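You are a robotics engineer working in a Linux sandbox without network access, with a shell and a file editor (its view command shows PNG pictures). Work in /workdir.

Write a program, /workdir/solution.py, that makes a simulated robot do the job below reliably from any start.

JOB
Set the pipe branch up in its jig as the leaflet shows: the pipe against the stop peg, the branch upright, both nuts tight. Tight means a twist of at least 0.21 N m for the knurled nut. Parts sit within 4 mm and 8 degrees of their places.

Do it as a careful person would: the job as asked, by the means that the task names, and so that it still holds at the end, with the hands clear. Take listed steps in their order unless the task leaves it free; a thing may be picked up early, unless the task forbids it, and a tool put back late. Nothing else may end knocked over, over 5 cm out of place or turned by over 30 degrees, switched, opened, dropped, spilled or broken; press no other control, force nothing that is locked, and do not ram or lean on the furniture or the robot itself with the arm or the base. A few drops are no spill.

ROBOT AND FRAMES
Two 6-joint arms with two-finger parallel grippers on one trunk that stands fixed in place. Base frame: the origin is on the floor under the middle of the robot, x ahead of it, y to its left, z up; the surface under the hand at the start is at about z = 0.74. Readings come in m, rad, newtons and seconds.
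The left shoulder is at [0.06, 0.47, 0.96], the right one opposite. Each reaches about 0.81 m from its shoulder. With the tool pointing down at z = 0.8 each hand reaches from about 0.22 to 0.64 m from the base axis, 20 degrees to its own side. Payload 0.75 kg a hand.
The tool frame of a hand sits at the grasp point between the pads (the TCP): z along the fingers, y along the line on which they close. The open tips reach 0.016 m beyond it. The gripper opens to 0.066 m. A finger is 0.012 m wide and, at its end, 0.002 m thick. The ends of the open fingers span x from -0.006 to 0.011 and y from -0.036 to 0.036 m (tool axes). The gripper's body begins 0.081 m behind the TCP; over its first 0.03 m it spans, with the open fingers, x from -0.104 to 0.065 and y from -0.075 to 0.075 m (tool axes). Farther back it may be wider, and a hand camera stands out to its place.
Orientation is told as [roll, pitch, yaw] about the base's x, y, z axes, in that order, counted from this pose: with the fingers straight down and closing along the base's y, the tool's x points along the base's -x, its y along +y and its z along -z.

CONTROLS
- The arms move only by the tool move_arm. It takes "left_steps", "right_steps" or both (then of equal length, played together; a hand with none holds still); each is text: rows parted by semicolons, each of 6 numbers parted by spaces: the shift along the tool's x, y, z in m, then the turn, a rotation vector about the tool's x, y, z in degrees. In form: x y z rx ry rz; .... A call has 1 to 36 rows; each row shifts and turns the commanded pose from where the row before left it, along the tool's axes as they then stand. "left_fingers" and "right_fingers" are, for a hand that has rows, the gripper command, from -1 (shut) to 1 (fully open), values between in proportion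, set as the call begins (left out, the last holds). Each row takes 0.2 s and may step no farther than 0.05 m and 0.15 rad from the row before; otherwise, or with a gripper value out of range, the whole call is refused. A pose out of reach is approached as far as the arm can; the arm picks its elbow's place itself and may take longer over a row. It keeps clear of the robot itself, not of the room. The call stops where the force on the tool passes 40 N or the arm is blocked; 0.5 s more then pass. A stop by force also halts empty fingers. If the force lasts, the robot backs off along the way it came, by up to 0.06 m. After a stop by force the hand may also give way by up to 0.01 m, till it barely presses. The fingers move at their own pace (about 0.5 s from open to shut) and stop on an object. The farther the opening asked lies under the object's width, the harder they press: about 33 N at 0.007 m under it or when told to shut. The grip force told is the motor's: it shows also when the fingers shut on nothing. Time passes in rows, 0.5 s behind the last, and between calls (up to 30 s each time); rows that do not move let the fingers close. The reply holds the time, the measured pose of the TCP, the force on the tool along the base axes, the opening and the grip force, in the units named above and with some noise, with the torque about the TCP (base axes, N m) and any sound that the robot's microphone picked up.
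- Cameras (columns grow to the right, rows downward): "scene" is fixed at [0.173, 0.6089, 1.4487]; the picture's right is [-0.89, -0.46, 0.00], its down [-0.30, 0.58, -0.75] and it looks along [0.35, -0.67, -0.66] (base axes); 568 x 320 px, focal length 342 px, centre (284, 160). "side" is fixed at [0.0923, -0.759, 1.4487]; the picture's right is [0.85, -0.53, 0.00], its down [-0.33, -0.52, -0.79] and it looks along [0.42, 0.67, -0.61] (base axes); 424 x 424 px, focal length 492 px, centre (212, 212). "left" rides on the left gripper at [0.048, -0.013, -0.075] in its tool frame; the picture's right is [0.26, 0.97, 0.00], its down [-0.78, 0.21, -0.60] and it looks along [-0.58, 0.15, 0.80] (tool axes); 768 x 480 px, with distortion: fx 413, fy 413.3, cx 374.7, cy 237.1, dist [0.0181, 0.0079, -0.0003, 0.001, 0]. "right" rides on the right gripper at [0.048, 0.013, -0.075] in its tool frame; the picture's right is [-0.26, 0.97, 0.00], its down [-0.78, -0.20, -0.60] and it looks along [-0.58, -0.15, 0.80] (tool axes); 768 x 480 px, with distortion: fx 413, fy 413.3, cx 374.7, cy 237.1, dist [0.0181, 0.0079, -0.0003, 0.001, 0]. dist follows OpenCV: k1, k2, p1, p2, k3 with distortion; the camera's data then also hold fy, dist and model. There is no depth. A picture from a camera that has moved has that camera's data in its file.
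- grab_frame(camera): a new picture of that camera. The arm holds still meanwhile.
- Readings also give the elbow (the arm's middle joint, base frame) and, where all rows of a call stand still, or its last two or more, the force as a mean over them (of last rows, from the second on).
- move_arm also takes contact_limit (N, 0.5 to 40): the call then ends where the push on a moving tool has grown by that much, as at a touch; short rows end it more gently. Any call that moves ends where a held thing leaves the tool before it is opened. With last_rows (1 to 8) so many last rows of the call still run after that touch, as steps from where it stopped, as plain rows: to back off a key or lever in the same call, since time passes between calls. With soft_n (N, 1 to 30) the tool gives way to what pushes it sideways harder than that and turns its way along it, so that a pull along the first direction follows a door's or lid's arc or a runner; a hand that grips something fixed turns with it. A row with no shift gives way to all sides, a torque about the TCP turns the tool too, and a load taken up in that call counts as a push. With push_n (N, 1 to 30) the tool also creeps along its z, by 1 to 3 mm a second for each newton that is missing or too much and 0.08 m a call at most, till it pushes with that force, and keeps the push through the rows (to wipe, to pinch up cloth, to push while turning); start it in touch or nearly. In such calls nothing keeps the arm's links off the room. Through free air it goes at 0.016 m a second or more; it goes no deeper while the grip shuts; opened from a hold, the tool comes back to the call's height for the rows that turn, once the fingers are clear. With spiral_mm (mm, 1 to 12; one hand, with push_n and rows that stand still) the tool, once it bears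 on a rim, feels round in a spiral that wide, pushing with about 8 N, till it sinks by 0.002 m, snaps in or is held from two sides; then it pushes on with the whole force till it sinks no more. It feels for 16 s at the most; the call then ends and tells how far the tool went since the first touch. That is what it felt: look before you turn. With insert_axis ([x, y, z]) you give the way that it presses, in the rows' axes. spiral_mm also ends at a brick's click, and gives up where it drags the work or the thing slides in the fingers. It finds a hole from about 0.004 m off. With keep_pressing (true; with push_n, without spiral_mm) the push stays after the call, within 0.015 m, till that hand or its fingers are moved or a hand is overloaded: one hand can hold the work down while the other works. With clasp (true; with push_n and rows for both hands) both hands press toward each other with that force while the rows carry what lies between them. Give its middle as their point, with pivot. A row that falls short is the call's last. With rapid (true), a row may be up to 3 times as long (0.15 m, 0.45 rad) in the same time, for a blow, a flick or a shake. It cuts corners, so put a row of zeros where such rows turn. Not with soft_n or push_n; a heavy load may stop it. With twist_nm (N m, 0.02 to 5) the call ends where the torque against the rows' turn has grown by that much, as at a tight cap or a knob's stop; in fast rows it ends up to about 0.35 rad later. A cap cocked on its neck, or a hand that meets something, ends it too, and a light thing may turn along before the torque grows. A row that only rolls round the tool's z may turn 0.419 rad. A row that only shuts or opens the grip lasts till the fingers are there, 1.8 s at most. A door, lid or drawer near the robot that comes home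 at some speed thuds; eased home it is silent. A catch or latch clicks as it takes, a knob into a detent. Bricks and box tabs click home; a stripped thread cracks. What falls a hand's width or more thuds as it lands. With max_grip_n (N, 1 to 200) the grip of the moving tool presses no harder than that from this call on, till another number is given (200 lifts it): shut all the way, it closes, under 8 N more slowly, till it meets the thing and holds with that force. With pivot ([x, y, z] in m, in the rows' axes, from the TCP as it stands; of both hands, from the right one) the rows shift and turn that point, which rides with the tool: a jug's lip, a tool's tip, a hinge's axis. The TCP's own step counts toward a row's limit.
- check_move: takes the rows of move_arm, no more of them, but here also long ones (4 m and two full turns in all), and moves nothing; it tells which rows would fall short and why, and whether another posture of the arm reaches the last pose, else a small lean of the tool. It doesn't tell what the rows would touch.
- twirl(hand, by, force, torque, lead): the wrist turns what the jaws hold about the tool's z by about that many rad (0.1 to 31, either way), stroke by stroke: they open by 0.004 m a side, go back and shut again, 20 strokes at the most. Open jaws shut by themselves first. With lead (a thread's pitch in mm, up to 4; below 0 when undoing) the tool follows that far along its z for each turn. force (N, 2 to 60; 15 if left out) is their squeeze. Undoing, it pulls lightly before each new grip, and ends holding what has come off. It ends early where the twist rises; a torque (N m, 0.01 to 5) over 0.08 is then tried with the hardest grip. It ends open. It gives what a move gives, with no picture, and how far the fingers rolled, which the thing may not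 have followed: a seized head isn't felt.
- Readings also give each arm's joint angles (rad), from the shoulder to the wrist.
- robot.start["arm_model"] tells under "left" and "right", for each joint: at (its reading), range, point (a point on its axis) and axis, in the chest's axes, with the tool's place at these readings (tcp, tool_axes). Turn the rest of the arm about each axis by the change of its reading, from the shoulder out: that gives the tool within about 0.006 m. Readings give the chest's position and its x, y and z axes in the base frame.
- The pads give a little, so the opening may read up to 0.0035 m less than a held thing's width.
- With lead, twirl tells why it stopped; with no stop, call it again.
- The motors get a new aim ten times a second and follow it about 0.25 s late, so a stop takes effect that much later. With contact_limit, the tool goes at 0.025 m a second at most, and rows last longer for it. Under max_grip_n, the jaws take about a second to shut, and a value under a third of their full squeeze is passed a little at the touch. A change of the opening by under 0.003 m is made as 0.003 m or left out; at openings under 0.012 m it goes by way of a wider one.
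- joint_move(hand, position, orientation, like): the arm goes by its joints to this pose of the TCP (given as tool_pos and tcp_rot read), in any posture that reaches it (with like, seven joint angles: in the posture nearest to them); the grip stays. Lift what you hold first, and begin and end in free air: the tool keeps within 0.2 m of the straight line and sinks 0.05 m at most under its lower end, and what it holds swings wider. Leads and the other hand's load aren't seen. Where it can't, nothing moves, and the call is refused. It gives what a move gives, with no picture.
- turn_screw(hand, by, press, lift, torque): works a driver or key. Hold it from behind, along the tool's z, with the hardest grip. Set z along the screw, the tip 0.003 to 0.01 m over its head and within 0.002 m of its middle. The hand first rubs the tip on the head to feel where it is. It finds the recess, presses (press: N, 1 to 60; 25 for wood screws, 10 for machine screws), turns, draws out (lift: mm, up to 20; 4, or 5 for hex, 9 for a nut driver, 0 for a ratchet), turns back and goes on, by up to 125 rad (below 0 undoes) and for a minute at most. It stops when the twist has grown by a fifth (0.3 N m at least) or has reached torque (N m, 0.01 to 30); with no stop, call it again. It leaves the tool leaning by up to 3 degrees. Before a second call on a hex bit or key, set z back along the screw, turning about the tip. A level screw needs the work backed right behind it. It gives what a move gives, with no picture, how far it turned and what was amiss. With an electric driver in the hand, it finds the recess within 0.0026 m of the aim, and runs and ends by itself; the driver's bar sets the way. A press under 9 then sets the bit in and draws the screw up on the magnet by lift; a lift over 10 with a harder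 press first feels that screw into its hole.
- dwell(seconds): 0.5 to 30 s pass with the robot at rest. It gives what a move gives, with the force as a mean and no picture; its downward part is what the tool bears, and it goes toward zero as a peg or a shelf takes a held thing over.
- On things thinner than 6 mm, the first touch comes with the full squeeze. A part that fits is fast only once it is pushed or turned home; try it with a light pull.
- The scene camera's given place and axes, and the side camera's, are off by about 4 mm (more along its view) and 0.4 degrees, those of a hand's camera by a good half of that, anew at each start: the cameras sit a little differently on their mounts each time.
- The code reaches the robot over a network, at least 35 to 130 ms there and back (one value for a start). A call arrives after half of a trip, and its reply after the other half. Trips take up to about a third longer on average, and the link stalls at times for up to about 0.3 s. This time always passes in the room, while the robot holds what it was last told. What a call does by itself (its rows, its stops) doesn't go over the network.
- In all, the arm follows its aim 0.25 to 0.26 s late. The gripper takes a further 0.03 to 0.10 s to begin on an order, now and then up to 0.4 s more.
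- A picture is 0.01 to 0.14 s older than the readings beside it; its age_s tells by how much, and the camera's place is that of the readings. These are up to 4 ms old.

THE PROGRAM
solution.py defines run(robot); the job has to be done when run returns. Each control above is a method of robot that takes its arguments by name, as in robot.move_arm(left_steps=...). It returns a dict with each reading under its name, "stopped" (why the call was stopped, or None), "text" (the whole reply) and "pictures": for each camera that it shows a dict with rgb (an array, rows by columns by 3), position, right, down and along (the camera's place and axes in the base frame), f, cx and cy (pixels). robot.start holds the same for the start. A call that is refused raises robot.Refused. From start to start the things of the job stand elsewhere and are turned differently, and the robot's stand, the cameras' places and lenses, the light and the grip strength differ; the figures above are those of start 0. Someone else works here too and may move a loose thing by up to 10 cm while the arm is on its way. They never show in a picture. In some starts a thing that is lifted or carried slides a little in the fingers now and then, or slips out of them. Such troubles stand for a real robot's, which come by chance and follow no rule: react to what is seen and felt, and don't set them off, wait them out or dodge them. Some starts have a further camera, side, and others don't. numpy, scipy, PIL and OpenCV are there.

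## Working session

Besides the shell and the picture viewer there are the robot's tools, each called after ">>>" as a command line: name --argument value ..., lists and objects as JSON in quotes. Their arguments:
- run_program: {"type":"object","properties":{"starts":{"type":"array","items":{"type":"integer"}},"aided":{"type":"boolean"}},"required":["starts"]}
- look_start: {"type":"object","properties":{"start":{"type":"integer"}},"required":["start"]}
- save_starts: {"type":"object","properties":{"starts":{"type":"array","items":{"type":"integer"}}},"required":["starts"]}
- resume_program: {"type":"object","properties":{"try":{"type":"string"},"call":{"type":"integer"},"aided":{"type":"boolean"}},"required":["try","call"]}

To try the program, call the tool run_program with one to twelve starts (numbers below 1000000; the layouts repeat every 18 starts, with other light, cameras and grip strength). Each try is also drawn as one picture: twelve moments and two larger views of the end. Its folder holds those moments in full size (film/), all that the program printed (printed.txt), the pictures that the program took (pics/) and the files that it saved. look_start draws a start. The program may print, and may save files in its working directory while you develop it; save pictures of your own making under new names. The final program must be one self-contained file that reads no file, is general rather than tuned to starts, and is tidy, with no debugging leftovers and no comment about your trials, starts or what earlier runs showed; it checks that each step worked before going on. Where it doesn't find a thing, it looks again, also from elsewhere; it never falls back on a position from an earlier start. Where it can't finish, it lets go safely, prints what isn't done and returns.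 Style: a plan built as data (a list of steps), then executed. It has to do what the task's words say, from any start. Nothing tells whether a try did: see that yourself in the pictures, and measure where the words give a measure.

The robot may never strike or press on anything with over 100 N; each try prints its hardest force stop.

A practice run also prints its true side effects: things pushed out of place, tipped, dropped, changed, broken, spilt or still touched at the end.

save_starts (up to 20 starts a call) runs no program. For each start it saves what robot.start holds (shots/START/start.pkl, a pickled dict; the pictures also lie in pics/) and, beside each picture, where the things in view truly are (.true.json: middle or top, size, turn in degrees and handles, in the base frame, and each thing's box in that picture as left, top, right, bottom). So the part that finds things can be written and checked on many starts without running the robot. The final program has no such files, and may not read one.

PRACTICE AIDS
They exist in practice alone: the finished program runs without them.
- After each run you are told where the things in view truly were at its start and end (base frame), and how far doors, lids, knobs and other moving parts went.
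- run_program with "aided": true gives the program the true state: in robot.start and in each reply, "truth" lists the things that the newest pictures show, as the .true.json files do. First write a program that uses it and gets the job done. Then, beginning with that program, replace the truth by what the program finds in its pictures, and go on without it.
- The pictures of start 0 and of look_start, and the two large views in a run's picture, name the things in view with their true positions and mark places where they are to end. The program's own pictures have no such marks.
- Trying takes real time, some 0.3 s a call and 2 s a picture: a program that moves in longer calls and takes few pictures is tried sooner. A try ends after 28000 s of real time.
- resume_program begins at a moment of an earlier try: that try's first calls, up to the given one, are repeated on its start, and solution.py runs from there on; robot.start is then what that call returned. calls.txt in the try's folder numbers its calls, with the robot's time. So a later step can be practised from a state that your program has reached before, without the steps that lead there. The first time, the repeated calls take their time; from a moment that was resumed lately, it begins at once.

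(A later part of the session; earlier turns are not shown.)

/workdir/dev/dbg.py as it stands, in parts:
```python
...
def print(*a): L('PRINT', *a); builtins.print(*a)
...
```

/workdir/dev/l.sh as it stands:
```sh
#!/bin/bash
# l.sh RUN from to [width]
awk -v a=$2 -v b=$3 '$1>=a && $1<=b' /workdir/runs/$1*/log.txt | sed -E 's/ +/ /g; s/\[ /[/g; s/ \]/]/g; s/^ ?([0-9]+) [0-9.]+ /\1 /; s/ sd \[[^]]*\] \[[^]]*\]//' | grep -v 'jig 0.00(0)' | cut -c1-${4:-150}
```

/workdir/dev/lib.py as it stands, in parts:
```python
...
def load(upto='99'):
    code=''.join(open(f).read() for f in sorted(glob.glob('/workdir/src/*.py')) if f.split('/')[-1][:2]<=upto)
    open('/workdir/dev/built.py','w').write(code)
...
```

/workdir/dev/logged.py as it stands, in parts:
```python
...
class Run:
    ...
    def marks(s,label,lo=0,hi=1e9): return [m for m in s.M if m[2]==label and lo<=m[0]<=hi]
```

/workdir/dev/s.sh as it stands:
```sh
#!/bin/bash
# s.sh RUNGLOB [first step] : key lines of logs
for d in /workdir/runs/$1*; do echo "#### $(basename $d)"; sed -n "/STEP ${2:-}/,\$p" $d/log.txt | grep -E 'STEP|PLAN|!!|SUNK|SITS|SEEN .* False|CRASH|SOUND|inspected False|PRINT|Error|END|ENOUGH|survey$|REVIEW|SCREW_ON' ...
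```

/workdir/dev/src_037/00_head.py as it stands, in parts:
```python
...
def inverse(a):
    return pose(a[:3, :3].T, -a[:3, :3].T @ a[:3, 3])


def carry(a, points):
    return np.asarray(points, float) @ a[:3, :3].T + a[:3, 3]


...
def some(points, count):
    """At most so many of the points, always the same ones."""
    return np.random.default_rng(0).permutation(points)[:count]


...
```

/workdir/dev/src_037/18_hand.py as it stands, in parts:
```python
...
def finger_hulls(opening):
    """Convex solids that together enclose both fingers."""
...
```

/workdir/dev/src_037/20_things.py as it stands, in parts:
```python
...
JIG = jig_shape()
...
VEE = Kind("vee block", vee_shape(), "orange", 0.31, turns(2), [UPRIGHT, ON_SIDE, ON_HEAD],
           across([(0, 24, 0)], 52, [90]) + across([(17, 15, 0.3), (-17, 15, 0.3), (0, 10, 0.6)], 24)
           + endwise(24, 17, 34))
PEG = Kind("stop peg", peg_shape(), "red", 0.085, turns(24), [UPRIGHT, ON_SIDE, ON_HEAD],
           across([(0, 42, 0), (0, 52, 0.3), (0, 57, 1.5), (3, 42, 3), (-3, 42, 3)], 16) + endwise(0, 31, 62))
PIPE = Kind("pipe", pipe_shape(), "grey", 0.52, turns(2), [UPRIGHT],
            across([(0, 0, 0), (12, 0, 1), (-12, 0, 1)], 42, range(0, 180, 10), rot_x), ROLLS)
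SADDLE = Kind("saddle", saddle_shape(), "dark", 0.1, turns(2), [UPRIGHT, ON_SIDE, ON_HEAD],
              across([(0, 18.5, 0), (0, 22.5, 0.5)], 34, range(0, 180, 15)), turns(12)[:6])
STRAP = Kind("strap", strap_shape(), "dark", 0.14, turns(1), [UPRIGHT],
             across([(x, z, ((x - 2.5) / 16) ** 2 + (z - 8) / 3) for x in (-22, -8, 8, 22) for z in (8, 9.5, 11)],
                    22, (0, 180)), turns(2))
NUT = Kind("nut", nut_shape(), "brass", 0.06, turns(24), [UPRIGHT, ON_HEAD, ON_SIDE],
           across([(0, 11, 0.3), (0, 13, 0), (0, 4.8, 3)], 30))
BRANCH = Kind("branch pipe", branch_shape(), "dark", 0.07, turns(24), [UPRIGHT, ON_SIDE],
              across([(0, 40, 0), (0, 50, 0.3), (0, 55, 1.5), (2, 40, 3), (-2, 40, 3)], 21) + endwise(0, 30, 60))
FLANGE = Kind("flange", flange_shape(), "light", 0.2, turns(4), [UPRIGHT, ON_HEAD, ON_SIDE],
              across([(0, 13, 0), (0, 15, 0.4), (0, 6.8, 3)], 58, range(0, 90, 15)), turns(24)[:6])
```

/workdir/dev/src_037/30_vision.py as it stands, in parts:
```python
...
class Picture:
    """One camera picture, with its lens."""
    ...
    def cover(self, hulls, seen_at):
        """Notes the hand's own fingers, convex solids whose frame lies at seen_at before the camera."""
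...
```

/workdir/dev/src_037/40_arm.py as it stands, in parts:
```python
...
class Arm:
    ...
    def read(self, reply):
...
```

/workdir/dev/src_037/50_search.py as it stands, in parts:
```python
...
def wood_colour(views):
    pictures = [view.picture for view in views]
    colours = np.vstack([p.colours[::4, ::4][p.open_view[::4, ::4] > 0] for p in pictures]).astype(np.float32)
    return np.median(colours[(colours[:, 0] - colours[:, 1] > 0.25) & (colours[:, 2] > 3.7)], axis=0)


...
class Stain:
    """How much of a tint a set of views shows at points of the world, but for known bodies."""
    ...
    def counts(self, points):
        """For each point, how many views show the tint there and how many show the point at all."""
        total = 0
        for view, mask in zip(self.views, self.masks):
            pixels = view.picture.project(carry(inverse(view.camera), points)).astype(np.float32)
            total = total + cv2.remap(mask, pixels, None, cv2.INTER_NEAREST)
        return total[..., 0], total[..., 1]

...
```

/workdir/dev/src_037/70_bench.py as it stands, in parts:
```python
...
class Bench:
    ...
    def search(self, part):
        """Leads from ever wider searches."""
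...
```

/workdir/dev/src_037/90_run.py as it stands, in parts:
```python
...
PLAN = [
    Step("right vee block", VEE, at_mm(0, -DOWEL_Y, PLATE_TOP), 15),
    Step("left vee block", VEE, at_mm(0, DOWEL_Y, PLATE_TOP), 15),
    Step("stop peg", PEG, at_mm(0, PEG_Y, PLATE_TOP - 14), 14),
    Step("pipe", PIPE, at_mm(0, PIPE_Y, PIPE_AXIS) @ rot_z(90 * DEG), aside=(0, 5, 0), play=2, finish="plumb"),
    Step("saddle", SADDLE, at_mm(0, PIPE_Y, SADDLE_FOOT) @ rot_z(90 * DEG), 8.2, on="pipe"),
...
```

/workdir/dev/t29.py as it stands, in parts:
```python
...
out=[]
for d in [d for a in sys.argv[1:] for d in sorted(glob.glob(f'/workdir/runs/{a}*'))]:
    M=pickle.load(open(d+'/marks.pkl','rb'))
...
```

```bash
cd /workdir; cp -r src dev/src_037; for n in 42 44 45; do dev/s.sh 037_start$n 2; done
```

```text
#### 037_start42
161 STEP 2 stop peg
165 inspected False [36.3 201.9 -0.4] h-0.0 l0.3 T[35. 202. 31.] yaw -25.0 tilt 0
165 survey
199 PLAN left relay c5.5 w16 [36.3 201.9 41.5] tilt15 roll-0 > [-152.4 -41.7 42. ] tilt15 roll0
212 SOUND DROPPED at [14.6 218.5 77.3] h25.8 l14.7
220 inspected False [21.8 212.1 7.7] h44.9 l89.9 T[43. 190. 8.] yaw 45.0 tilt 90
230 inspected False [22. 212. 7.4] h44.7 l89.8 T[43. 190. 8.] yaw 45.0 tilt 90
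230 survey
264 inspected False [22. 212.1 7.3] h44.7 l89.8 T[43. 190. 8.] yaw 45.0 tilt 90
269 inspected False [60.8 -599.8 8.1] h-179.5 l89.8 T[10. -540. 14.] yaw -90.0 tilt 0
273 inspected False [63.9 -560.7 8. ] h-178.8 l90.0 T[10. -540. 14.] yaw -90.0 tilt 0
273 survey
306 inspected False [21.9 212.2 7.4] h44.7 l89.7 T[43. 190. 8.] yaw 45.0 tilt 90
313 inspected False [57.4 -473. 8. ] h-1.1 l90.0 T[10. -540. 14.] yaw -90.0 tilt 0
319 inspected False [59.2 -603.1 8.2] h179.9 l90.0 T[10. -540. 14.] yaw -90.0 tilt 0
323 inspected False [-25. -480.7 28.9] h2.2 l92.9 T[10. -540. 14.] yaw -90.0 tilt 0
323 PRINT Stopped: no stop peg is to be seen.
327 REVIEW ['stop peg', 'pipe', 'saddle', 'right strap', 'left strap', 'right nut', 'left nut', 'branch pipe', 'flange'] 0.7/0.6 0
329 PRINT Not done: stop peg, pipe, saddle, right strap, left strap, right nut, left nut, branch pipe, flange.
329 END
 329  586.0  real 671 s, cpu 121 s
#### 037_start44
154 STEP 2 stop peg
158 PLAN left relay c5.3 w16 [25.8 224.7 41.6] tilt7 roll-0 > [-155.7 -20.3 42. ] tilt8 roll0
171 SOUND DROPPED at [14.4 240.4 80.9] h-2.4 l9.7
179 inspected False [4. 217.7 7.8] h-27.2 l89.7 T[-10. 190. 8.] yaw -27.0 tilt 90
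189 inspected False [3.8 217.1 7.6] h-27.2 l89.8 T[-10. 190. 8.] yaw -27.0 tilt 90
189 survey
223 inspected False [4.1 217.2 7.4] h-27.4 l89.7 T[-10. 190. 8.] yaw -27.0 tilt 90
228 inspected False [60.2 -595. 7.9] h-179.8 l89.9 T[10. -540. 14.] yaw -90.0 tilt 0
232 inspected False [57.8 -560.8 8.2] h179.1 l90.1 T[10. -540. 14.] yaw -90.0 tilt 0
232 survey
265 inspected False [3.9 216.8 7.5] h-27.4 l89.7 T[-10. 190. 8.] yaw -27.0 tilt 90
272 inspected False [54. -484.7 8. ] h4.2 l90.0 T[10. -540. 14.] yaw -90.0 tilt 0
278 inspected False [58.2 -600.1 7.9] h179.7 l90.0 T[10. -540. 14.] yaw -90.0 tilt 0
284 inspected False [58. -474.8 8.4] h-0.0 l90.0 T[10. -540. 14.] yaw -90.0 tilt 0
284 PRINT Stopped: no stop peg is to be seen.
288 REVIEW ['stop peg', 'pipe', 'saddle', 'right strap', 'left strap', 'right nut', 'left nut', 'branch pipe', 'flange'] 1.0/0.5 1
290 PRINT Not done: stop peg, pipe, saddle, right strap, left strap, right nut, left nut, branch pipe, flange.
290 END
 290  565.0  real 630 s, cpu 111 s
#### 037_start45
214 STEP 2 stop peg
218 inspected False [59.8 225.7 -0.7] h-0.0 l0.3 T[60. 226. 31.] yaw 95.0 tilt 0
218 survey
252 inspected False [59.9 225.8 -0.7] h-0.0 l0.2 T[60. 226. 31.] yaw 95.0 tilt 0
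257 inspected False [56.8 -554.6 8. ] h-179.2 l90.0 T[10. -540. 14.] yaw -90.0 tilt 0
261 inspected False [57. -561.8 8.1] h179.6 l89.9 T[10. -540. 14.] yaw -90.0 tilt 0
266 inspected False [60.4 -486. 24. ] h-90.6 l90.0 T[10. -540. 14.] yaw -90.0 tilt 0
266 survey
299 inspected False [59.9 226.2 -0.8] h-0.0 l0.3 T[60. 226. 31.] yaw 95.0 tilt 0
305 inspected False [54.9 -484.8 8. ] h2.6 l90.0 T[10. -540. 14.] yaw -90.0 tilt 0
309 inspected False [58.8 -474.4 8.3] h0.3 l90.0 T[10. -540. 14.] yaw -90.0 tilt 0
313 inspected False [58.5 -599.9 7.9] h179.9 l89.9 T[10. -540. 14.] yaw -90.0 tilt 0
317 inspected False [-33. -491. 17.4] h-0.2 l90.5 T[10. -540. 14.] yaw -90.0 tilt 0
317 PRINT Stopped: no stop peg is to be seen.
321 REVIEW ['stop peg', 'pipe', 'saddle', 'right strap', 'left strap', 'right nut', 'left nut', 'branch pipe', 'flange'] 0.2/0.3 0
323 PRINT Not done: stop peg, pipe, saddle, right strap, left strap, right nut, left nut, branch pipe, flange.
323 END
 323  590.8  real 661 s, cpu 118 s
```

```bash
cd /workdir; dev/l.sh 037_start45 214 218 170 | grep -v jig;  dev/l.sh 037_start44 172 179 170 | grep -v jig; python dev/ov.py 037_start45 216 218 -z; cp v/a.png v/b.png; python dev/ov.py 037_start44 173 175 177 179 -z
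```

```text
214 [214] vee block 0.61(268) step [-0.3 1. 0.8] [0. 0.7 0.] -> [-0.2 98.2 18.] h-0.2 l0.6
214 SITS True [-0.2 98.2 18.] h-0.2 l0.6 | truth vee block [0. 98. 33.] err [-0.1 0.2 2.] yaw -90.0 tilt 0
214 ===== STEP 2 stop peg (real 453 s, cpu 85 s)
214 inspect stop peg [61.1 228.1 0.] h0.0 l0.0
215 go left [19.5 286.7 181.9] tilt8 roll0 -> [19.6 286.8 182.9] tilt8 roll0 lag [3. 0.4 28.3] F [0.1 -0.5 -2.7] w 65.5 q [18. 30.5 70.5 10.4 73.7 -49.9]
217 go left [-8.2 208.9 181.9] tilt8 roll0 -> [-8.5 208.4 181.7] tilt8 roll-0 lag [1.9 -2.3 7.3] F [-4.6 3.6 -0.6] w 65.5 q [30.7 32.1 67.9 -0.2 73.9 35.7]
218 [216] stop peg 0.38(79) step [-0.8 0.7 -1.3] [0.1 0.2 -0.] -> [59.7 226.1 -0.4] h-0.0 l0.1
218 [218] stop peg 0.41(80) step [0.1 -0.7 -0.7] [-0.3 0.4 -0.] -> [59.8 225.7 -0.7] h-0.0 l0.3
218 inspected False [59.8 225.7 -0.7] h-0.0 l0.3 | truth stop peg [60. 226. 31.] err [-0.1 -0.2 -0.7] yaw 95.0 tilt 0
218 survey
172 fingers None grip 0.1 -> [11.1 234.4 120.7] tilt11 roll10 lag [3.2 -2.5 24.] F [3.8 -1.3 -1.1] w 65.6
172 LET_GO
173 fingers 0.066 grip 0.0 -> [11.1 234.4 120.7] tilt11 roll10 lag [3.3 -2.5 23.7] F [4.7 -3. -1.2] w 65.6
174 glide to [5.9 231.7 150.2] tilt11 roll10 -> [7.1 230.7 152.6] tilt11 roll10 lag [2.7 -3.7 28.] F [0.6 -1.1 -1.5] w 65.6
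175 glide to [1.7 228.3 192.] tilt11 roll10 -> [1. 227. 193.8] tilt11 roll9 lag [1.7 -2.3 27.9] F [-1.7 0.6 -2.5] w 65.6
175 inspect stop peg [14.6 240.3 82.] h-2.4 l9.7
176 go left [-20.8 293. 257.7] tilt8 roll0 -> [-20.3 293.2 259.5] tilt8 roll0 lag [-3.5 1.6 18.3] F [6. -2.7 0.7] w 65.6 q [20.3 20.6 71.8 6.5 82.7 -49.5]
178 go left [-53. 224. 257.7] tilt8 roll0 -> [-53. 224.2 256.5] tilt8 roll-0 lag [0. -1.3 2.3] F [-0.6 0.1 2.1] w 65.6 q [33.4 20.7 72.3 -4. 81.3 34.3]
179 [177] stop peg 0.35(74) step [-8.4 0. 2.2] [-0.7 11.5 -0.] -> [4.1 218. 7.9] h-27.1 l89.7
179 [179] stop peg 0.36(46) step [0.1 -0.3 0.6] [0. -0.1 -0.] -> [4. 217.7 7.8] h-27.2 l89.7
179 inspected False [4. 217.7 7.8] h-27.2 l89.7 | truth stop peg [-10. 190. 8.] err [-0.1 0.2 -0.] yaw -27.0 tilt 90Traceback (most recent call last):
  File "/workdir/dev/ov.py", line 10, in <module>
    im=cv2.imread(FILE[n]);last={}
                  ~~~~^^^
KeyError: 173
```

View /workdir/v/b.png

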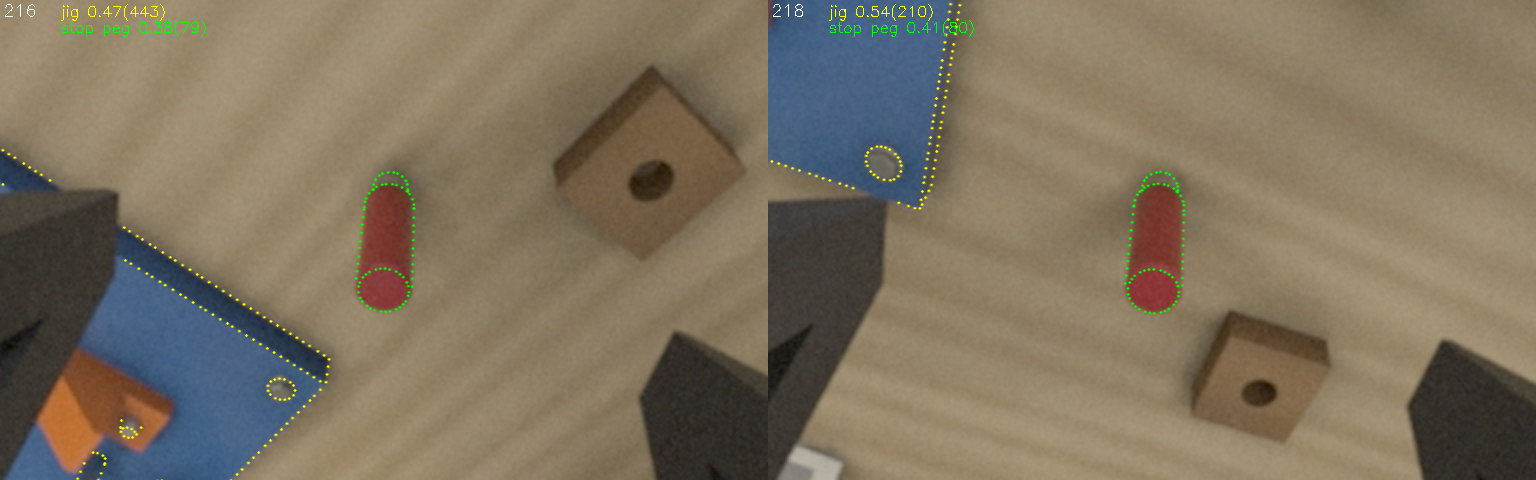

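```bash
cd /workdir; ls runs | tr '\n' ' '; df -h /workdir | tail -1; cat > dev/t30.py <<'E'
"""t30.py : support of inspections against each camera's sharpness"""
import sys,glob,pickle,re,numpy as np,collections
rows=[];cams=[]
for d in sorted(glob.glob('/workdir/runs/03[1-9]*')+glob.glob('/workdir/runs/029*')+glob.glob('/workdir/runs/04*')):
    try: M=pickle.load(open(d+'/marks.pkl','rb'))
    except Exception: continue
    cl={a:np.median([m[3] for m in M if m[1]==a and m[2]=='jig' and m[4]>100 and m[0]<45] or [np.nan]) for a in ('left','right')}
    arm={m[0]:m[1] for m in M};cams+=[(v,d[-11:],a) for a,v in cl.items()]
    L=open(d+'/log.txt').read().splitlines();cur=None
    for l in L:
        m=re.search(r'inspect ([a-z ]+) \[',l)
        if m: cur=m[1];fits={}
        m=re.search(r'\[(\d+)\] ([a-z ]+) (\d\.\d+)\((\d+)\)',l)
        if m and cur and m[2]==cur: fits[int(m[1])]=(float(m[3]),int(m[4]))
        m=re.search(r'inspected (True|False).*truth ([a-z ]+) \[.*err \[([^]]*)\]',l)
        if m and fits:
            f=np.array([v for v in fits.values() if v[1]>=20])
            if len(f)==0: continue
            err=np.linalg.norm([float(x) for x in m[3].split()]);real=err<4 and cur.split()[-1] in m[2]
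            rows.append((cur,m[1]=='True',real,np.average(f[:,0],weights=f[:,1]),cl[arm[list(fits)[-1]]],d[-11:],int(l.split()[0])));cur=None
c=np.array(sorted(x[0] for x in cams if x[0]==x[0]));print(len(c),np.percentile(c,[0,5,10,25,50,75,100]).round(2))
for k in sorted({r[0] for r in rows}):
    t=np.array([(r[3],r[3]/r[4]) for r in rows if r[0]==k and r[2] and r[4]==r[4]]);f=np.array([(r[3],r[3]/r[4]) for r in rows if r[0]==k and not r[2] and r[4]==r[4]]).reshape(-1,2)
    print(k,len(t),'true abs',np.percentile(t[:,0],[0,3,10,50]).round(2),'rel',np.percentile(t[:,1],[0,3,10,50]).round(2),'| false',len(f),np.sort(f[:,0])[-5:].round(2),np.sort(f[:,1])[-5:].round(2))
for r in rows:
    if r[1]!=r[2]: print('%s ok=%s real=%s %.2f cam %.2f %s %d'%r)
E
python dev/t30.py
```

```text
002_start1 003_start0 004_start0 004_start1 005_start0 006_start0 006_start2 006_start3 007_start12 007_start2 007_start8 008_start12 008_start8 009_start8 010_start8 011_start0 012_start0 013_start0 013_start1 013_start10 013_start11 013_start2 013_start3 013_start4 013_start5 013_start6 013_start7 013_start8 013_start9 014_start12 014_start13 014_start14 014_start15 014_start16 014_start17 015_start3 015_start4 016_start3 016_start4 017_start3 018_start3 019_start2 020_start2 021_start0 021_start2 021_start8 022_start0 022_start2 022_start8 023_start2 024_start0 024_start2 024_start8 025_start0 025_start2 025_start4 025_start8 026_start0 026_start2 026_start4 027_start0 027_start13 027_start2 027_start8 028_start0 028_start12 028_start15 028_start2 028_start4 028_start7 028_start8 029_start19 029_start21 029_start22 029_start23 029_start24 029_start27 029_start28 029_start29 029_start30 029_start31 029_start32 029_start33 030_start2 030_start22 030_start30 031_start28 032_start28 033_start0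 033_start1 033_start10 033_start13 033_start16 033_start3 033_start6 033_start7 034_start22 034_start24 034_start28 034_start29 034_start30 034_start32 035_start22 035_start24 035_start28 035_start29 035_start30 035_start32 036_start34 036_start35 036_start36 036_start37 036_start38 036_start39 036_start40 036_start41 037_start42 037_start43 037_start44 037_start45 037_start46 037_start47 037_start48 037_start49 /dev/vda        252G   11G   71G  14% /
78 [0.51 0.53 0.55 0.58 0.6  0.63 0.68]
branch pipe 63 true abs [0.45 0.48 0.49 0.55] rel [0.84 0.84 0.9  0.96] | false 2 [0.11 0.18] [0.17 0.3 ]
flange 31 true abs [0.53 0.53 0.62 0.67] rel [0.85 0.93 1.01 1.13] | false 0 [] []
nut 89 true abs [0.4  0.43 0.48 0.6 ] rel [0.72 0.74 0.76 1.03] | false 6 [0.04 0.07 0.08 0.14 0.26] [0.08 0.12 0.13 0.25 0.47]
pipe 56 true abs [0.45 0.55 0.56 0.63] rel [0.78 0.89 0.97 1.06] | false 7 [0.1  0.28 0.37 0.41 0.42] [0.18 0.53 0.7  0.76 0.78]
saddle 45 true abs [0.42 0.47 0.5  0.62] rel [0.78 0.8  0.85 1.04] | false 8 [0.07 0.09 0.19 0.22 0.26] [0.1  0.16 0.34 0.35 0.45]
stop peg 75 true abs [0.3  0.35 0.39 0.49] rel [0.51 0.68 0.7  0.86] | false 21 [0.33 0.33 0.33 0.33 0.43] [0.51 0.52 0.52 0.54 0.76]
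strap 117 true abs [0.55 0.61 0.63 0.71] rel [1.02 1.04 1.06 1.16] | false 53 [0.43 0.44 0.44 0.44 0.49] [0.73 0.74 0.74 0.74 0.84]
vee block 134 true abs [0.49 0.5  0.55 0.61] rel [0.88 0.92 0.94 1.  ] | false 9 [0.14 0.16 0.2  0.2  0.26] [0.21 0.3  0.33 0.36 0.44]
stop peg ok=False real=True 0.30 cam 0.59 029_start32 364
strap ok=True real=False 0.49 cam 0.59 029_start32 608
strap ok=True real=False 0.42 cam 0.59 029_start32 625
strap ok=True real=False 0.43 cam 0.59 029_start32 637
strap ok=True real=False 0.43 cam 0.59 029_start32 648
strap ok=True real=False 0.43 cam 0.59 029_start32 659
strap ok=True real=False 0.43 cam 0.59 029_start32 670
strap ok=True real=False 0.44 cam 0.59 029_start32 681
strap ok=True real=False 0.42 cam 0.59 029_start32 692
strap ok=True real=False 0.43 cam 0.59 029_start32 703
strap ok=True real=False 0.44 cam 0.59 029_start32 714
strap ok=True real=False 0.43 cam 0.59 029_start32 725
strap ok=True real=False 0.44 cam 0.59 029_start32 737
strap ok=True real=False 0.43 cam 0.59 029_start32 748
stop peg ok=False real=True 0.42 cam 0.52 037_start42 165
stop peg ok=False real=True 0.38 cam 0.52 037_start42 220
stop peg ok=False real=True 0.35 cam 0.52 037_start42 230
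stop peg ok=False real=True 0.36 cam 0.52 037_start42 264
stop peg ok=False real=True 0.35 cam 0.52 037_start42 306
stop peg ok=False real=True 0.39 cam 0.53 037_start43 406
pipe ok=False real=True 0.56 cam 0.53 037_start43 542
pipe ok=False real=True 0.57 cam 0.53 037_start43 546
pipe ok=False real=True 0.56 cam 0.53 037_start43 596
nut ok=False real=True 0.40 cam 0.53 037_start43 910
branch pipe ok=False real=True 0.49 cam 0.53 037_start43 1331
branch pipe ok=False real=True 0.49 cam 0.53 037_start43 1341
branch pipe ok=False real=True 0.51 cam 0.53 037_start43 1361
branch pipe ok=False real=True 0.45 cam 0.53 037_start43 1371
stop peg ok=False real=True 0.35 cam 0.57 037_start44 179
stop peg ok=False real=True 0.39 cam 0.57 037_start44 189
stop peg ok=False real=True 0.39 cam 0.57 037_start44 223
stop peg ok=False real=True 0.39 cam 0.57 037_start44 265
stop peg ok=False real=True 0.40 cam 0.51 037_start45 218
stop peg ok=False real=True 0.40 cam 0.51 037_start45 252
stop peg ok=False real=True 0.41 cam 0.51 037_start45 299
vee block ok=False real=True 0.56 cam 0.57 037_start46 37
vee block ok=False real=True 0.55 cam 0.57 037_start46 132
vee block ok=False real=True 0.50 cam 0.57 037_start46 191
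stop peg ok=True real=False 0.43 cam 0.57 037_start46 287
strap ok=False real=True 0.62 cam 0.54 037_start46 637
strap ok=False real=True 0.60 cam 0.54 037_start46 647
```

```bash
cd /workdir; cat > dev/rec.py <<'E'
"""recorded pictures as light views"""
import sys,glob,pickle,json,re,time,types,os
exec(''.join(open(f).read() for f in sorted(glob.glob('/workdir/src/*.py'))))
np.set_printoptions(precision=2,suppress=True,linewidth=200)
KINDS={k.name:k for k in (VEE,PEG,PIPE,SADDLE,STRAP,NUT,BRANCH,FLANGE)}
class Run:
    def __init__(s,d):
        s.d=d;s.M=pickle.load(open(d+'/marks.pkl','rb'))
        G=[int(l.split()[0]) for l in open(d+'/calls.txt') if 'grab_frame' in l]
        F=sorted([f for f in glob.glob(d+'/pics/*.png') if '/000_' not in f],key=lambda f:int(f.split('/')[-1].split('_')[0]))
        s.FILE=dict(zip(G[::-1],F[::-1]));s.last={m[0]:m for m in s.M};s.arms={}
        for a in ('left','right'):
            ns=sorted({m[0] for m in s.M if m[1]==a and m[2]=='jig'})[:7]
            s.arms[a]=types.SimpleNamespace(name=a);s.arms[a].wood=wood_colour([s.view(n) for n in ns])
    def view(s,n):
        _,arm,label,sup,cnt,px,at,cam,opening,mount=s.last[n]
        data=json.load(open(s.FILE[n][:-4]+'.json'));data['rgb']=cv2.imread(s.FILE[n])[...,::-1].copy()
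        p=Picture(data);p.cover(finger_hulls(opening),inverse(mount))
        return types.SimpleNamespace(picture=p,camera=cam,arm=s.arms[arm],n=n,at=cam@at)
    def inspections(s):
        cur=None;k=0
        for l in open(s.d+'/log.txt'):
            m=re.search(r'STEP (\d+)',l)
            if m: k=int(m[1]) if int(l.split()[0])>40 else 0
            m=re.search(r'inspect ([a-z ]+) \[',l)
            if m: cur=m[1];fits={}
            m=re.search(r'\[(\d+)\] ([a-z ]+) (\d\.\d+)\((\d+)\)',l)
            if m and cur and m[2]==cur: fits[int(m[1])]=(float(m[3]),int(m[4]));ln=int(m[1])
            m=re.search(r'inspected (True|False).*truth ([a-z ]+) \[.*err \[([^]]*)\]',l)
            if m and fits:
                f=np.array([v for v in fits.values() if v[1]>=20])
                if len(f):
                    err=np.linalg.norm([float(x) for x in m[3].split()])
                    yield dict(kind=cur,ok=m[1]=='True',real=err<4 and cur.split()[-1] in m[2],support=np.average(f[:,0],weights=f[:,1]),ns=list(fits),last=ln,k=k,run=s.d.split('/')[-1],call=int(l.split()[0]))
                cur=None
E
cat > dev/t31.py <<'E'
"""t31.py out runs… : colour features of inspections"""
from rec import *
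out=[]
for d in [d for a in sys.argv[2:] for d in sorted(glob.glob(f'/workdir/runs/{a}*'))]:
    try: R=Run(d)
    except Exception as e: print(d,repr(e));continue
    for r in R.inspections():
        V=[R.view(n) for n in r['ns']];at=[v for v in V if v.n==r['last']][0].at;kind=KINDS[r['kind']]
        fitted=[(s.kind.shape,s.place) for s in PLAN[:r['k']]];body=(kind.shape,at)
        inside=some(carry(at,kind.shape.skin),400)[None];ring=carry(at,kind.shape.halo)[None]*[1,1,0]
        a,b=Stain(V,kind.tint).counts(inside);r['inside']=a.sum()/(b.sum()+1)
        a,b=Stain(V,kind.tint,fitted+[body]).counts(ring);r['halo']=a.sum()/(b.sum()+1)
        a,b=Stain(V,'wood',[(JIG,np.eye(4))]+fitted+[body]).counts(ring);r['wood']=a.sum()/(b.sum()+1);r['seen']=b.mean()
        r['at']=at;out.append(r)
pickle.dump(out,open(f'/tmp/t31_{sys.argv[1]}.pkl','wb'));print(len(out))
E
cd dev; export OMP_NUM_THREADS=1; (timeout 570 python t31.py a 037 035 & timeout 570 python t31.py b 036 029 033; wait)
```

```text
350
/workdir/runs/029_start29 FileNotFoundError(2, 'No such file or directory')
/workdir/runs/033_start0 FileNotFoundError(2, 'No such file or directory')
/workdir/runs/033_start1 FileNotFoundError(2, 'No such file or directory')
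/workdir/runs/033_start10 FileNotFoundError(2, 'No such file or directory')
/workdir/runs/033_start13 FileNotFoundError(2, 'No such file or directory')
/workdir/runs/033_start16 FileNotFoundError(2, 'No such file or directory')
/workdir/runs/033_start3 FileNotFoundError(2, 'No such file or directory')
/workdir/runs/033_start6 FileNotFoundError(2, 'No such file or directory')
/workdir/runs/033_start7 FileNotFoundError(2, 'No such file or directory')
360
```

```bash
cd /workdir/dev; cat > t32.py <<'E'
import pickle,numpy as np
np.set_printoptions(precision=2,suppress=True,linewidth=200)
R=pickle.load(open('/tmp/t31_a.pkl','rb'))+pickle.load(open('/tmp/t31_b.pkl','rb'))
F=lambda r:'%-11s %s %4d ok=%d real=%d sup %.2f in %.2f halo %.2f wood %.2f seen %.1f'%(r['kind'],r['run'],r['call'],r['ok'],r['real'],r['support'],r['inside'],r['halo'],r['wood'],r['seen'])+' at %s'%(r['at'][:3,3]*1e3).round()
for k in sorted({r['kind'] for r in R}):
    T=[r for r in R if r['kind']==k and r['real']]
    print(k,len(T),'in',np.percentile([r['inside'] for r in T],[0,5,50]),'halo',np.percentile([r['halo'] for r in T],[50,95,100]),'wood',np.percentile([r['wood'] for r in T],[0,5,50]))
print('--- real, odd')
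for r in R:
    if r['real'] and (r['wood']<0.75 or r['halo']>0.15 or r['inside']<0.5 or r['support']<0.36): print(F(r))
print('--- false')
for r in R:
    if not r['real'] and r['support']>0.27: print(F(r))
E
python t32.py
```

```text
branch pipe 63 in [0.55 0.62 0.82] halo [0.03 0.13 0.21] wood [0.48 0.57 0.99]
flange 31 in [0.57 0.81 0.89] halo [0. 0. 0.] wood [0.   0.98 1.  ]
nut 89 in [0.76 0.83 0.93] halo [0. 0. 0.] wood [0.   0.96 1.  ]
pipe 56 in [0.86 0.89 0.94] halo [0.   0.13 0.2 ] wood [0.   0.   0.89]
saddle 45 in [0.62 0.64 0.75] halo [0.   0.   0.07] wood [0.   0.16 1.  ]
stop peg 75 in [0.46 0.64 0.72] halo [0. 0. 0.] wood [0.8  0.99 1.  ]
strap 117 in [0.8  0.81 0.85] halo [0.   0.   0.27] wood [0.71 0.82 1.  ]
vee block 128 in [0.68 0.74 0.89] halo [0.   0.   0.11] wood [0.6  0.9  0.99]
--- real, odd
stop peg    037_start42  230 ok=0 real=1 sup 0.35 in 0.68 halo 0.00 wood 1.00 seen 1.0 at [ 22. 212.   7.]
stop peg    037_start42  264 ok=0 real=1 sup 0.36 in 0.70 halo 0.00 wood 1.00 seen 1.0 at [ 22. 212.   7.]
stop peg    037_start42  306 ok=0 real=1 sup 0.35 in 0.69 halo 0.00 wood 1.00 seen 1.0 at [ 22. 212.   7.]
branch pipe 037_start43   59 ok=1 real=1 sup 0.60 in 0.77 halo 0.21 wood 0.99 seen 0.1 at [106. 113.  10.]
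pipe        037_start43  509 ok=1 real=1 sup 0.58 in 0.92 halo 0.07 wood 0.74 seen 0.4 at [ -36. -367.   27.]
pipe        037_start43  542 ok=0 real=1 sup 0.56 in 0.93 halo 0.16 wood 0.70 seen 0.4 at [ -33. -268.   24.]
pipe        037_start43  546 ok=0 real=1 sup 0.57 in 0.92 halo 0.20 wood 0.63 seen 0.3 at [ -33. -268.   24.]
pipe        037_start43  596 ok=0 real=1 sup 0.56 in 0.92 halo 0.15 wood 0.71 seen 0.4 at [ -33. -268.   24.]
pipe        037_start43  638 ok=1 real=1 sup 0.59 in 0.99 halo 0.00 wood 0.00 seen 0.0 at [-0.  8. 59.]
branch pipe 037_start43 1331 ok=0 real=1 sup 0.49 in 0.64 halo 0.13 wood 0.48 seen 0.4 at [103.  53.  11.]
branch pipe 037_start43 1341 ok=0 real=1 sup 0.49 in 0.66 halo 0.12 wood 0.50 seen 0.4 at [106. 113.  10.]
branch pipe 037_start43 1361 ok=0 real=1 sup 0.51 in 0.63 halo 0.13 wood 0.49 seen 0.4 at [103.  53.  10.]
branch pipe 037_start43 1371 ok=0 real=1 sup 0.45 in 0.70 halo 0.12 wood 0.52 seen 0.4 at [106. 114.  11.]
stop peg    037_start44  179 ok=0 real=1 sup 0.35 in 0.64 halo 0.00 wood 1.00 seen 0.7 at [  4. 218.   8.]
vee block   037_start46   37 ok=0 real=1 sup 0.56 in 0.94 halo 0.00 wood 0.72 seen 0.9 at [-191. -101.   -0.]
vee block   037_start46  132 ok=0 real=1 sup 0.55 in 0.92 halo 0.00 wood 0.60 seen 0.6 at [-185.  -93.   -1.]
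vee block   037_start46  191 ok=0 real=1 sup 0.50 in 0.93 halo 0.00 wood 0.61 seen 0.6 at [-135. -132.    0.]
strap       037_start46  637 ok=0 real=1 sup 0.62 in 0.83 halo 0.00 wood 0.72 seen 0.9 at [  21. -455.   -0.]
strap       037_start46  647 ok=0 real=1 sup 0.60 in 0.83 halo 0.00 wood 0.71 seen 0.9 at [  21. -455.   -1.]
nut         037_start46  868 ok=1 real=1 sup 0.51 in 0.84 halo 0.00 wood 0.00 seen 0.0 at [ 36. -60.  96.]
nut         037_start47  809 ok=1 real=1 sup 0.51 in 0.82 halo 0.00 wood 0.00 seen 0.0 at [ 37. -60.  97.]
pipe        035_start30  202 ok=1 real=1 sup 0.58 in 0.97 halo 0.00 wood 0.00 seen 0.0 at [ 0.  8. 60.]
pipe        036_start35  231 ok=1 real=1 sup 0.58 in 0.97 halo 0.00 wood 0.00 seen 0.0 at [  6. -10.  73.]
pipe        036_start35  282 ok=1 real=1 sup 0.57 in 0.97 halo 0.00 wood 0.00 seen 0.0 at [ 0.  3. 58.]
pipe        036_start35  313 ok=1 real=1 sup 0.57 in 0.97 halo 0.00 wood 0.00 seen 0.0 at [ 0.  7. 58.]
pipe        036_start38  274 ok=1 real=1 sup 0.70 in 0.98 halo 0.00 wood 0.00 seen 0.0 at [ 0. -1. 59.]
pipe        029_start23  207 ok=1 real=1 sup 0.62 in 0.99 halo 0.01 wood 0.00 seen 0.0 at [-0. -1. 59.]
pipe        029_start30  220 ok=1 real=1 sup 0.58 in 0.98 halo 0.00 wood 0.00 seen 0.0 at [ 1.  2. 59.]
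pipe        029_start30  255 ok=1 real=1 sup 0.61 in 0.98 halo 0.00 wood 0.00 seen 0.0 at [ 1.  3. 60.]
pipe        029_start30  289 ok=1 real=1 sup 0.60 in 0.98 halo 0.00 wood 0.00 seen 0.0 at [ 0.  2. 59.]
pipe        029_start30  321 ok=1 real=1 sup 0.66 in 0.97 halo 0.01 wood 0.00 seen 0.0 at [ 0.  2. 58.]
pipe        029_start30  354 ok=1 real=1 sup 0.59 in 0.98 halo 0.00 wood 0.00 seen 0.0 at [ 0. -1. 59.]
pipe        029_start30  388 ok=1 real=1 sup 0.68 in 0.97 halo 0.00 wood 0.00 seen 0.0 at [ 0. -3. 59.]
pipe        029_start30  418 ok=1 real=1 sup 0.69 in 0.97 halo 0.00 wood 0.00 seen 0.0 at [-0. -4. 72.]
saddle      029_start30  498 ok=1 real=1 sup 0.49 in 0.99 halo 0.00 wood 0.00 seen 0.0 at [-0. -3. 70.]
saddle      029_start31  257 ok=1 real=1 sup 0.42 in 0.99 halo 0.00 wood 0.00 seen 0.0 at [ 0. -3. 70.]
stop peg    029_start32  364 ok=0 real=1 sup 0.30 in 0.46 halo 0.00 wood 1.00 seen 1.3 at [-162.  102.   62.]
saddle      029_start32  486 ok=1 real=1 sup 0.51 in 0.99 halo 0.00 wood 0.00 seen 0.0 at [-1. -2. 69.]
strap       029_start33  282 ok=1 real=1 sup 0.75 in 0.87 halo 0.16 wood 0.83 seen 0.9 at [-203. -251.    1.]
strap       029_start33  295 ok=1 real=1 sup 0.69 in 0.89 halo 0.25 wood 0.75 seen 0.9 at [-203. -251.    1.]
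strap       029_start33  307 ok=1 real=1 sup 0.69 in 0.89 halo 0.27 wood 0.73 seen 0.9 at [-203. -251.    0.]
flange      029_start33  794 ok=1 real=1 sup 0.77 in 0.91 halo 0.00 wood 0.00 seen 0.0 at [  1.  -2. 136.]
--- false
stop peg    037_start42  269 ok=0 real=0 sup 0.33 in 0.89 halo 0.66 wood 0.21 seen 0.9 at [  60. -600.    9.]
stop peg    037_start42  319 ok=0 real=0 sup 0.29 in 0.62 halo 0.35 wood 0.42 seen 1.0 at [  59. -603.    8.]
stop peg    037_start42  323 ok=0 real=0 sup 0.33 in 0.94 halo 0.16 wood 0.46 seen 1.5 at [ -24. -481.   28.]
pipe        037_start43  550 ok=0 real=0 sup 0.41 in 0.67 halo 0.19 wood 0.71 seen 0.3 at [  15. -259.   24.]
pipe        037_start43  554 ok=0 real=0 sup 0.28 in 0.17 halo 0.17 wood 0.99 seen 0.0 at [ 99. -21.  46.]
pipe        037_start43  600 ok=0 real=0 sup 0.37 in 0.76 halo 0.21 wood 0.65 seen 0.4 at [   2. -262.   24.]
pipe        037_start43  604 ok=0 real=0 sup 0.42 in 0.69 halo 0.18 wood 0.68 seen 0.4 at [  12. -260.   25.]
stop peg    037_start44  228 ok=0 real=0 sup 0.32 in 1.00 halo 0.73 wood 0.13 seen 0.9 at [  60. -595.    8.]
stop peg    037_start44  232 ok=0 real=0 sup 0.29 in 0.97 halo 0.51 wood 0.17 seen 0.8 at [  59. -562.    7.]
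stop peg    037_start44  278 ok=0 real=0 sup 0.33 in 0.54 halo 0.21 wood 0.51 seen 1.1 at [  58. -600.    8.]
stop peg    037_start45  313 ok=0 real=0 sup 0.33 in 0.73 halo 0.29 wood 0.42 seen 1.0 at [  59. -600.    8.]
stop peg    037_start45  317 ok=0 real=0 sup 0.31 in 0.52 halo 0.05 wood 0.86 seen 1.1 at [ -32. -491.   16.]
stop peg    037_start46  287 ok=1 real=0 sup 0.43 in 0.78 halo 0.00 wood 0.87 seen 0.6 at [ -7. 328.   7.]
strap       037_start49  648 ok=0 real=0 sup 0.35 in 0.35 halo 0.00 wood 1.00 seen 0.9 at [  34. -210.    1.]
strap       037_start49  681 ok=0 real=0 sup 0.32 in 0.10 halo 0.08 wood 0.01 seen 1.0 at [226.  82.  10.]
strap       037_start49  714 ok=0 real=0 sup 0.31 in 0.37 halo 0.00 wood 0.99 seen 1.0 at [  33. -212.   13.]
strap       036_start38  504 ok=0 real=0 sup 0.31 in 0.70 halo 0.23 wood 0.00 seen 0.0 at [45.  8. 16.]
strap       029_start23  331 ok=0 real=0 sup 0.35 in 0.87 halo 0.33 wood 0.64 seen 1.1 at [-206.  476.   -1.]
strap       029_start23  372 ok=0 real=0 sup 0.32 in 0.91 halo 0.01 wood 0.98 seen 0.9 at [  28. -354.   11.]
strap       029_start23  376 ok=0 real=0 sup 0.30 in 0.90 halo 0.00 wood 1.00 seen 0.8 at [  28. -355.   12.]
strap       029_start23  381 ok=0 real=0 sup 0.31 in 0.46 halo 0.09 wood 0.85 seen 0.9 at [-244.  438.   12.]
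strap       029_start23  414 ok=0 real=0 sup 0.33 in 0.90 halo 0.00 wood 0.99 seen 0.9 at [  30. -355.   10.]
strap       029_start28  524 ok=0 real=0 sup 0.36 in 0.87 halo 0.00 wood 1.00 seen 0.9 at [-226.   51.   10.]
strap       029_start28  528 ok=0 real=0 sup 0.36 in 0.87 halo 0.00 wood 1.00 seen 0.9 at [-226.   51.   11.]
strap       029_start32  550 ok=0 real=0 sup 0.38 in 0.63 halo 0.46 wood 0.54 seen 1.1 at [ 153. -300.   11.]
strap       029_start32  554 ok=0 real=0 sup 0.38 in 0.63 halo 0.46 wood 0.53 seen 1.2 at [ 153. -301.   11.]
strap       029_start32  558 ok=0 real=0 sup 0.38 in 0.62 halo 0.46 wood 0.54 seen 1.1 at [ 148. -309.   11.]
strap       029_start32  600 ok=0 real=0 sup 0.30 in 0.90 halo 0.01 wood 0.83 seen 0.9 at [   5. -239.   11.]
strap       029_start32  604 ok=0 real=0 sup 0.39 in 0.61 halo 0.46 wood 0.54 seen 1.1 at [ 153. -300.   10.]
strap       029_start32  608 ok=1 real=0 sup 0.49 in 0.33 halo 0.34 wood 0.60 seen 1.4 at [-210.  471.   11.]
strap       029_start32  625 ok=1 real=0 sup 0.42 in 0.00 halo 0.53 wood 0.35 seen 0.9 at [-204.  573.   11.]
strap       029_start32  637 ok=1 real=0 sup 0.43 in 0.00 halo 0.54 wood 0.35 seen 0.9 at [-203.  575.   10.]
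strap       029_start32  648 ok=1 real=0 sup 0.43 in 0.00 halo 0.53 wood 0.36 seen 0.9 at [-203.  575.   10.]
strap       029_start32  659 ok=1 real=0 sup 0.43 in 0.00 halo 0.53 wood 0.35 seen 0.9 at [-202.  577.   10.]
strap       029_start32  670 ok=1 real=0 sup 0.43 in 0.00 halo 0.54 wood 0.35 seen 0.9 at [-202.  579.    9.]
strap       029_start32  681 ok=1 real=0 sup 0.44 in 0.00 halo 0.55 wood 0.35 seen 0.9 at [-202.  582.    9.]
strap       029_start32  692 ok=1 real=0 sup 0.42 in 0.00 halo 0.55 wood 0.34 seen 0.9 at [-202.  584.    9.]
strap       029_start32  703 ok=1 real=0 sup 0.43 in 0.00 halo 0.54 wood 0.34 seen 0.9 at [-202.  584.    9.]
strap       029_start32  714 ok=1 real=0 sup 0.44 in 0.00 halo 0.52 wood 0.36 seen 0.9 at [-202.  585.    9.]
strap       029_start32  725 ok=1 real=0 sup 0.43 in 0.00 halo 0.54 wood 0.35 seen 0.9 at [-202.  585.    9.]
strap       029_start32  737 ok=1 real=0 sup 0.44 in 0.00 halo 0.54 wood 0.35 seen 0.9 at [-202.  585.    8.]
strap       029_start32  748 ok=1 real=0 sup 0.43 in 0.00 halo 0.53 wood 0.35 seen 0.9 at [-201.  586.    8.]
```

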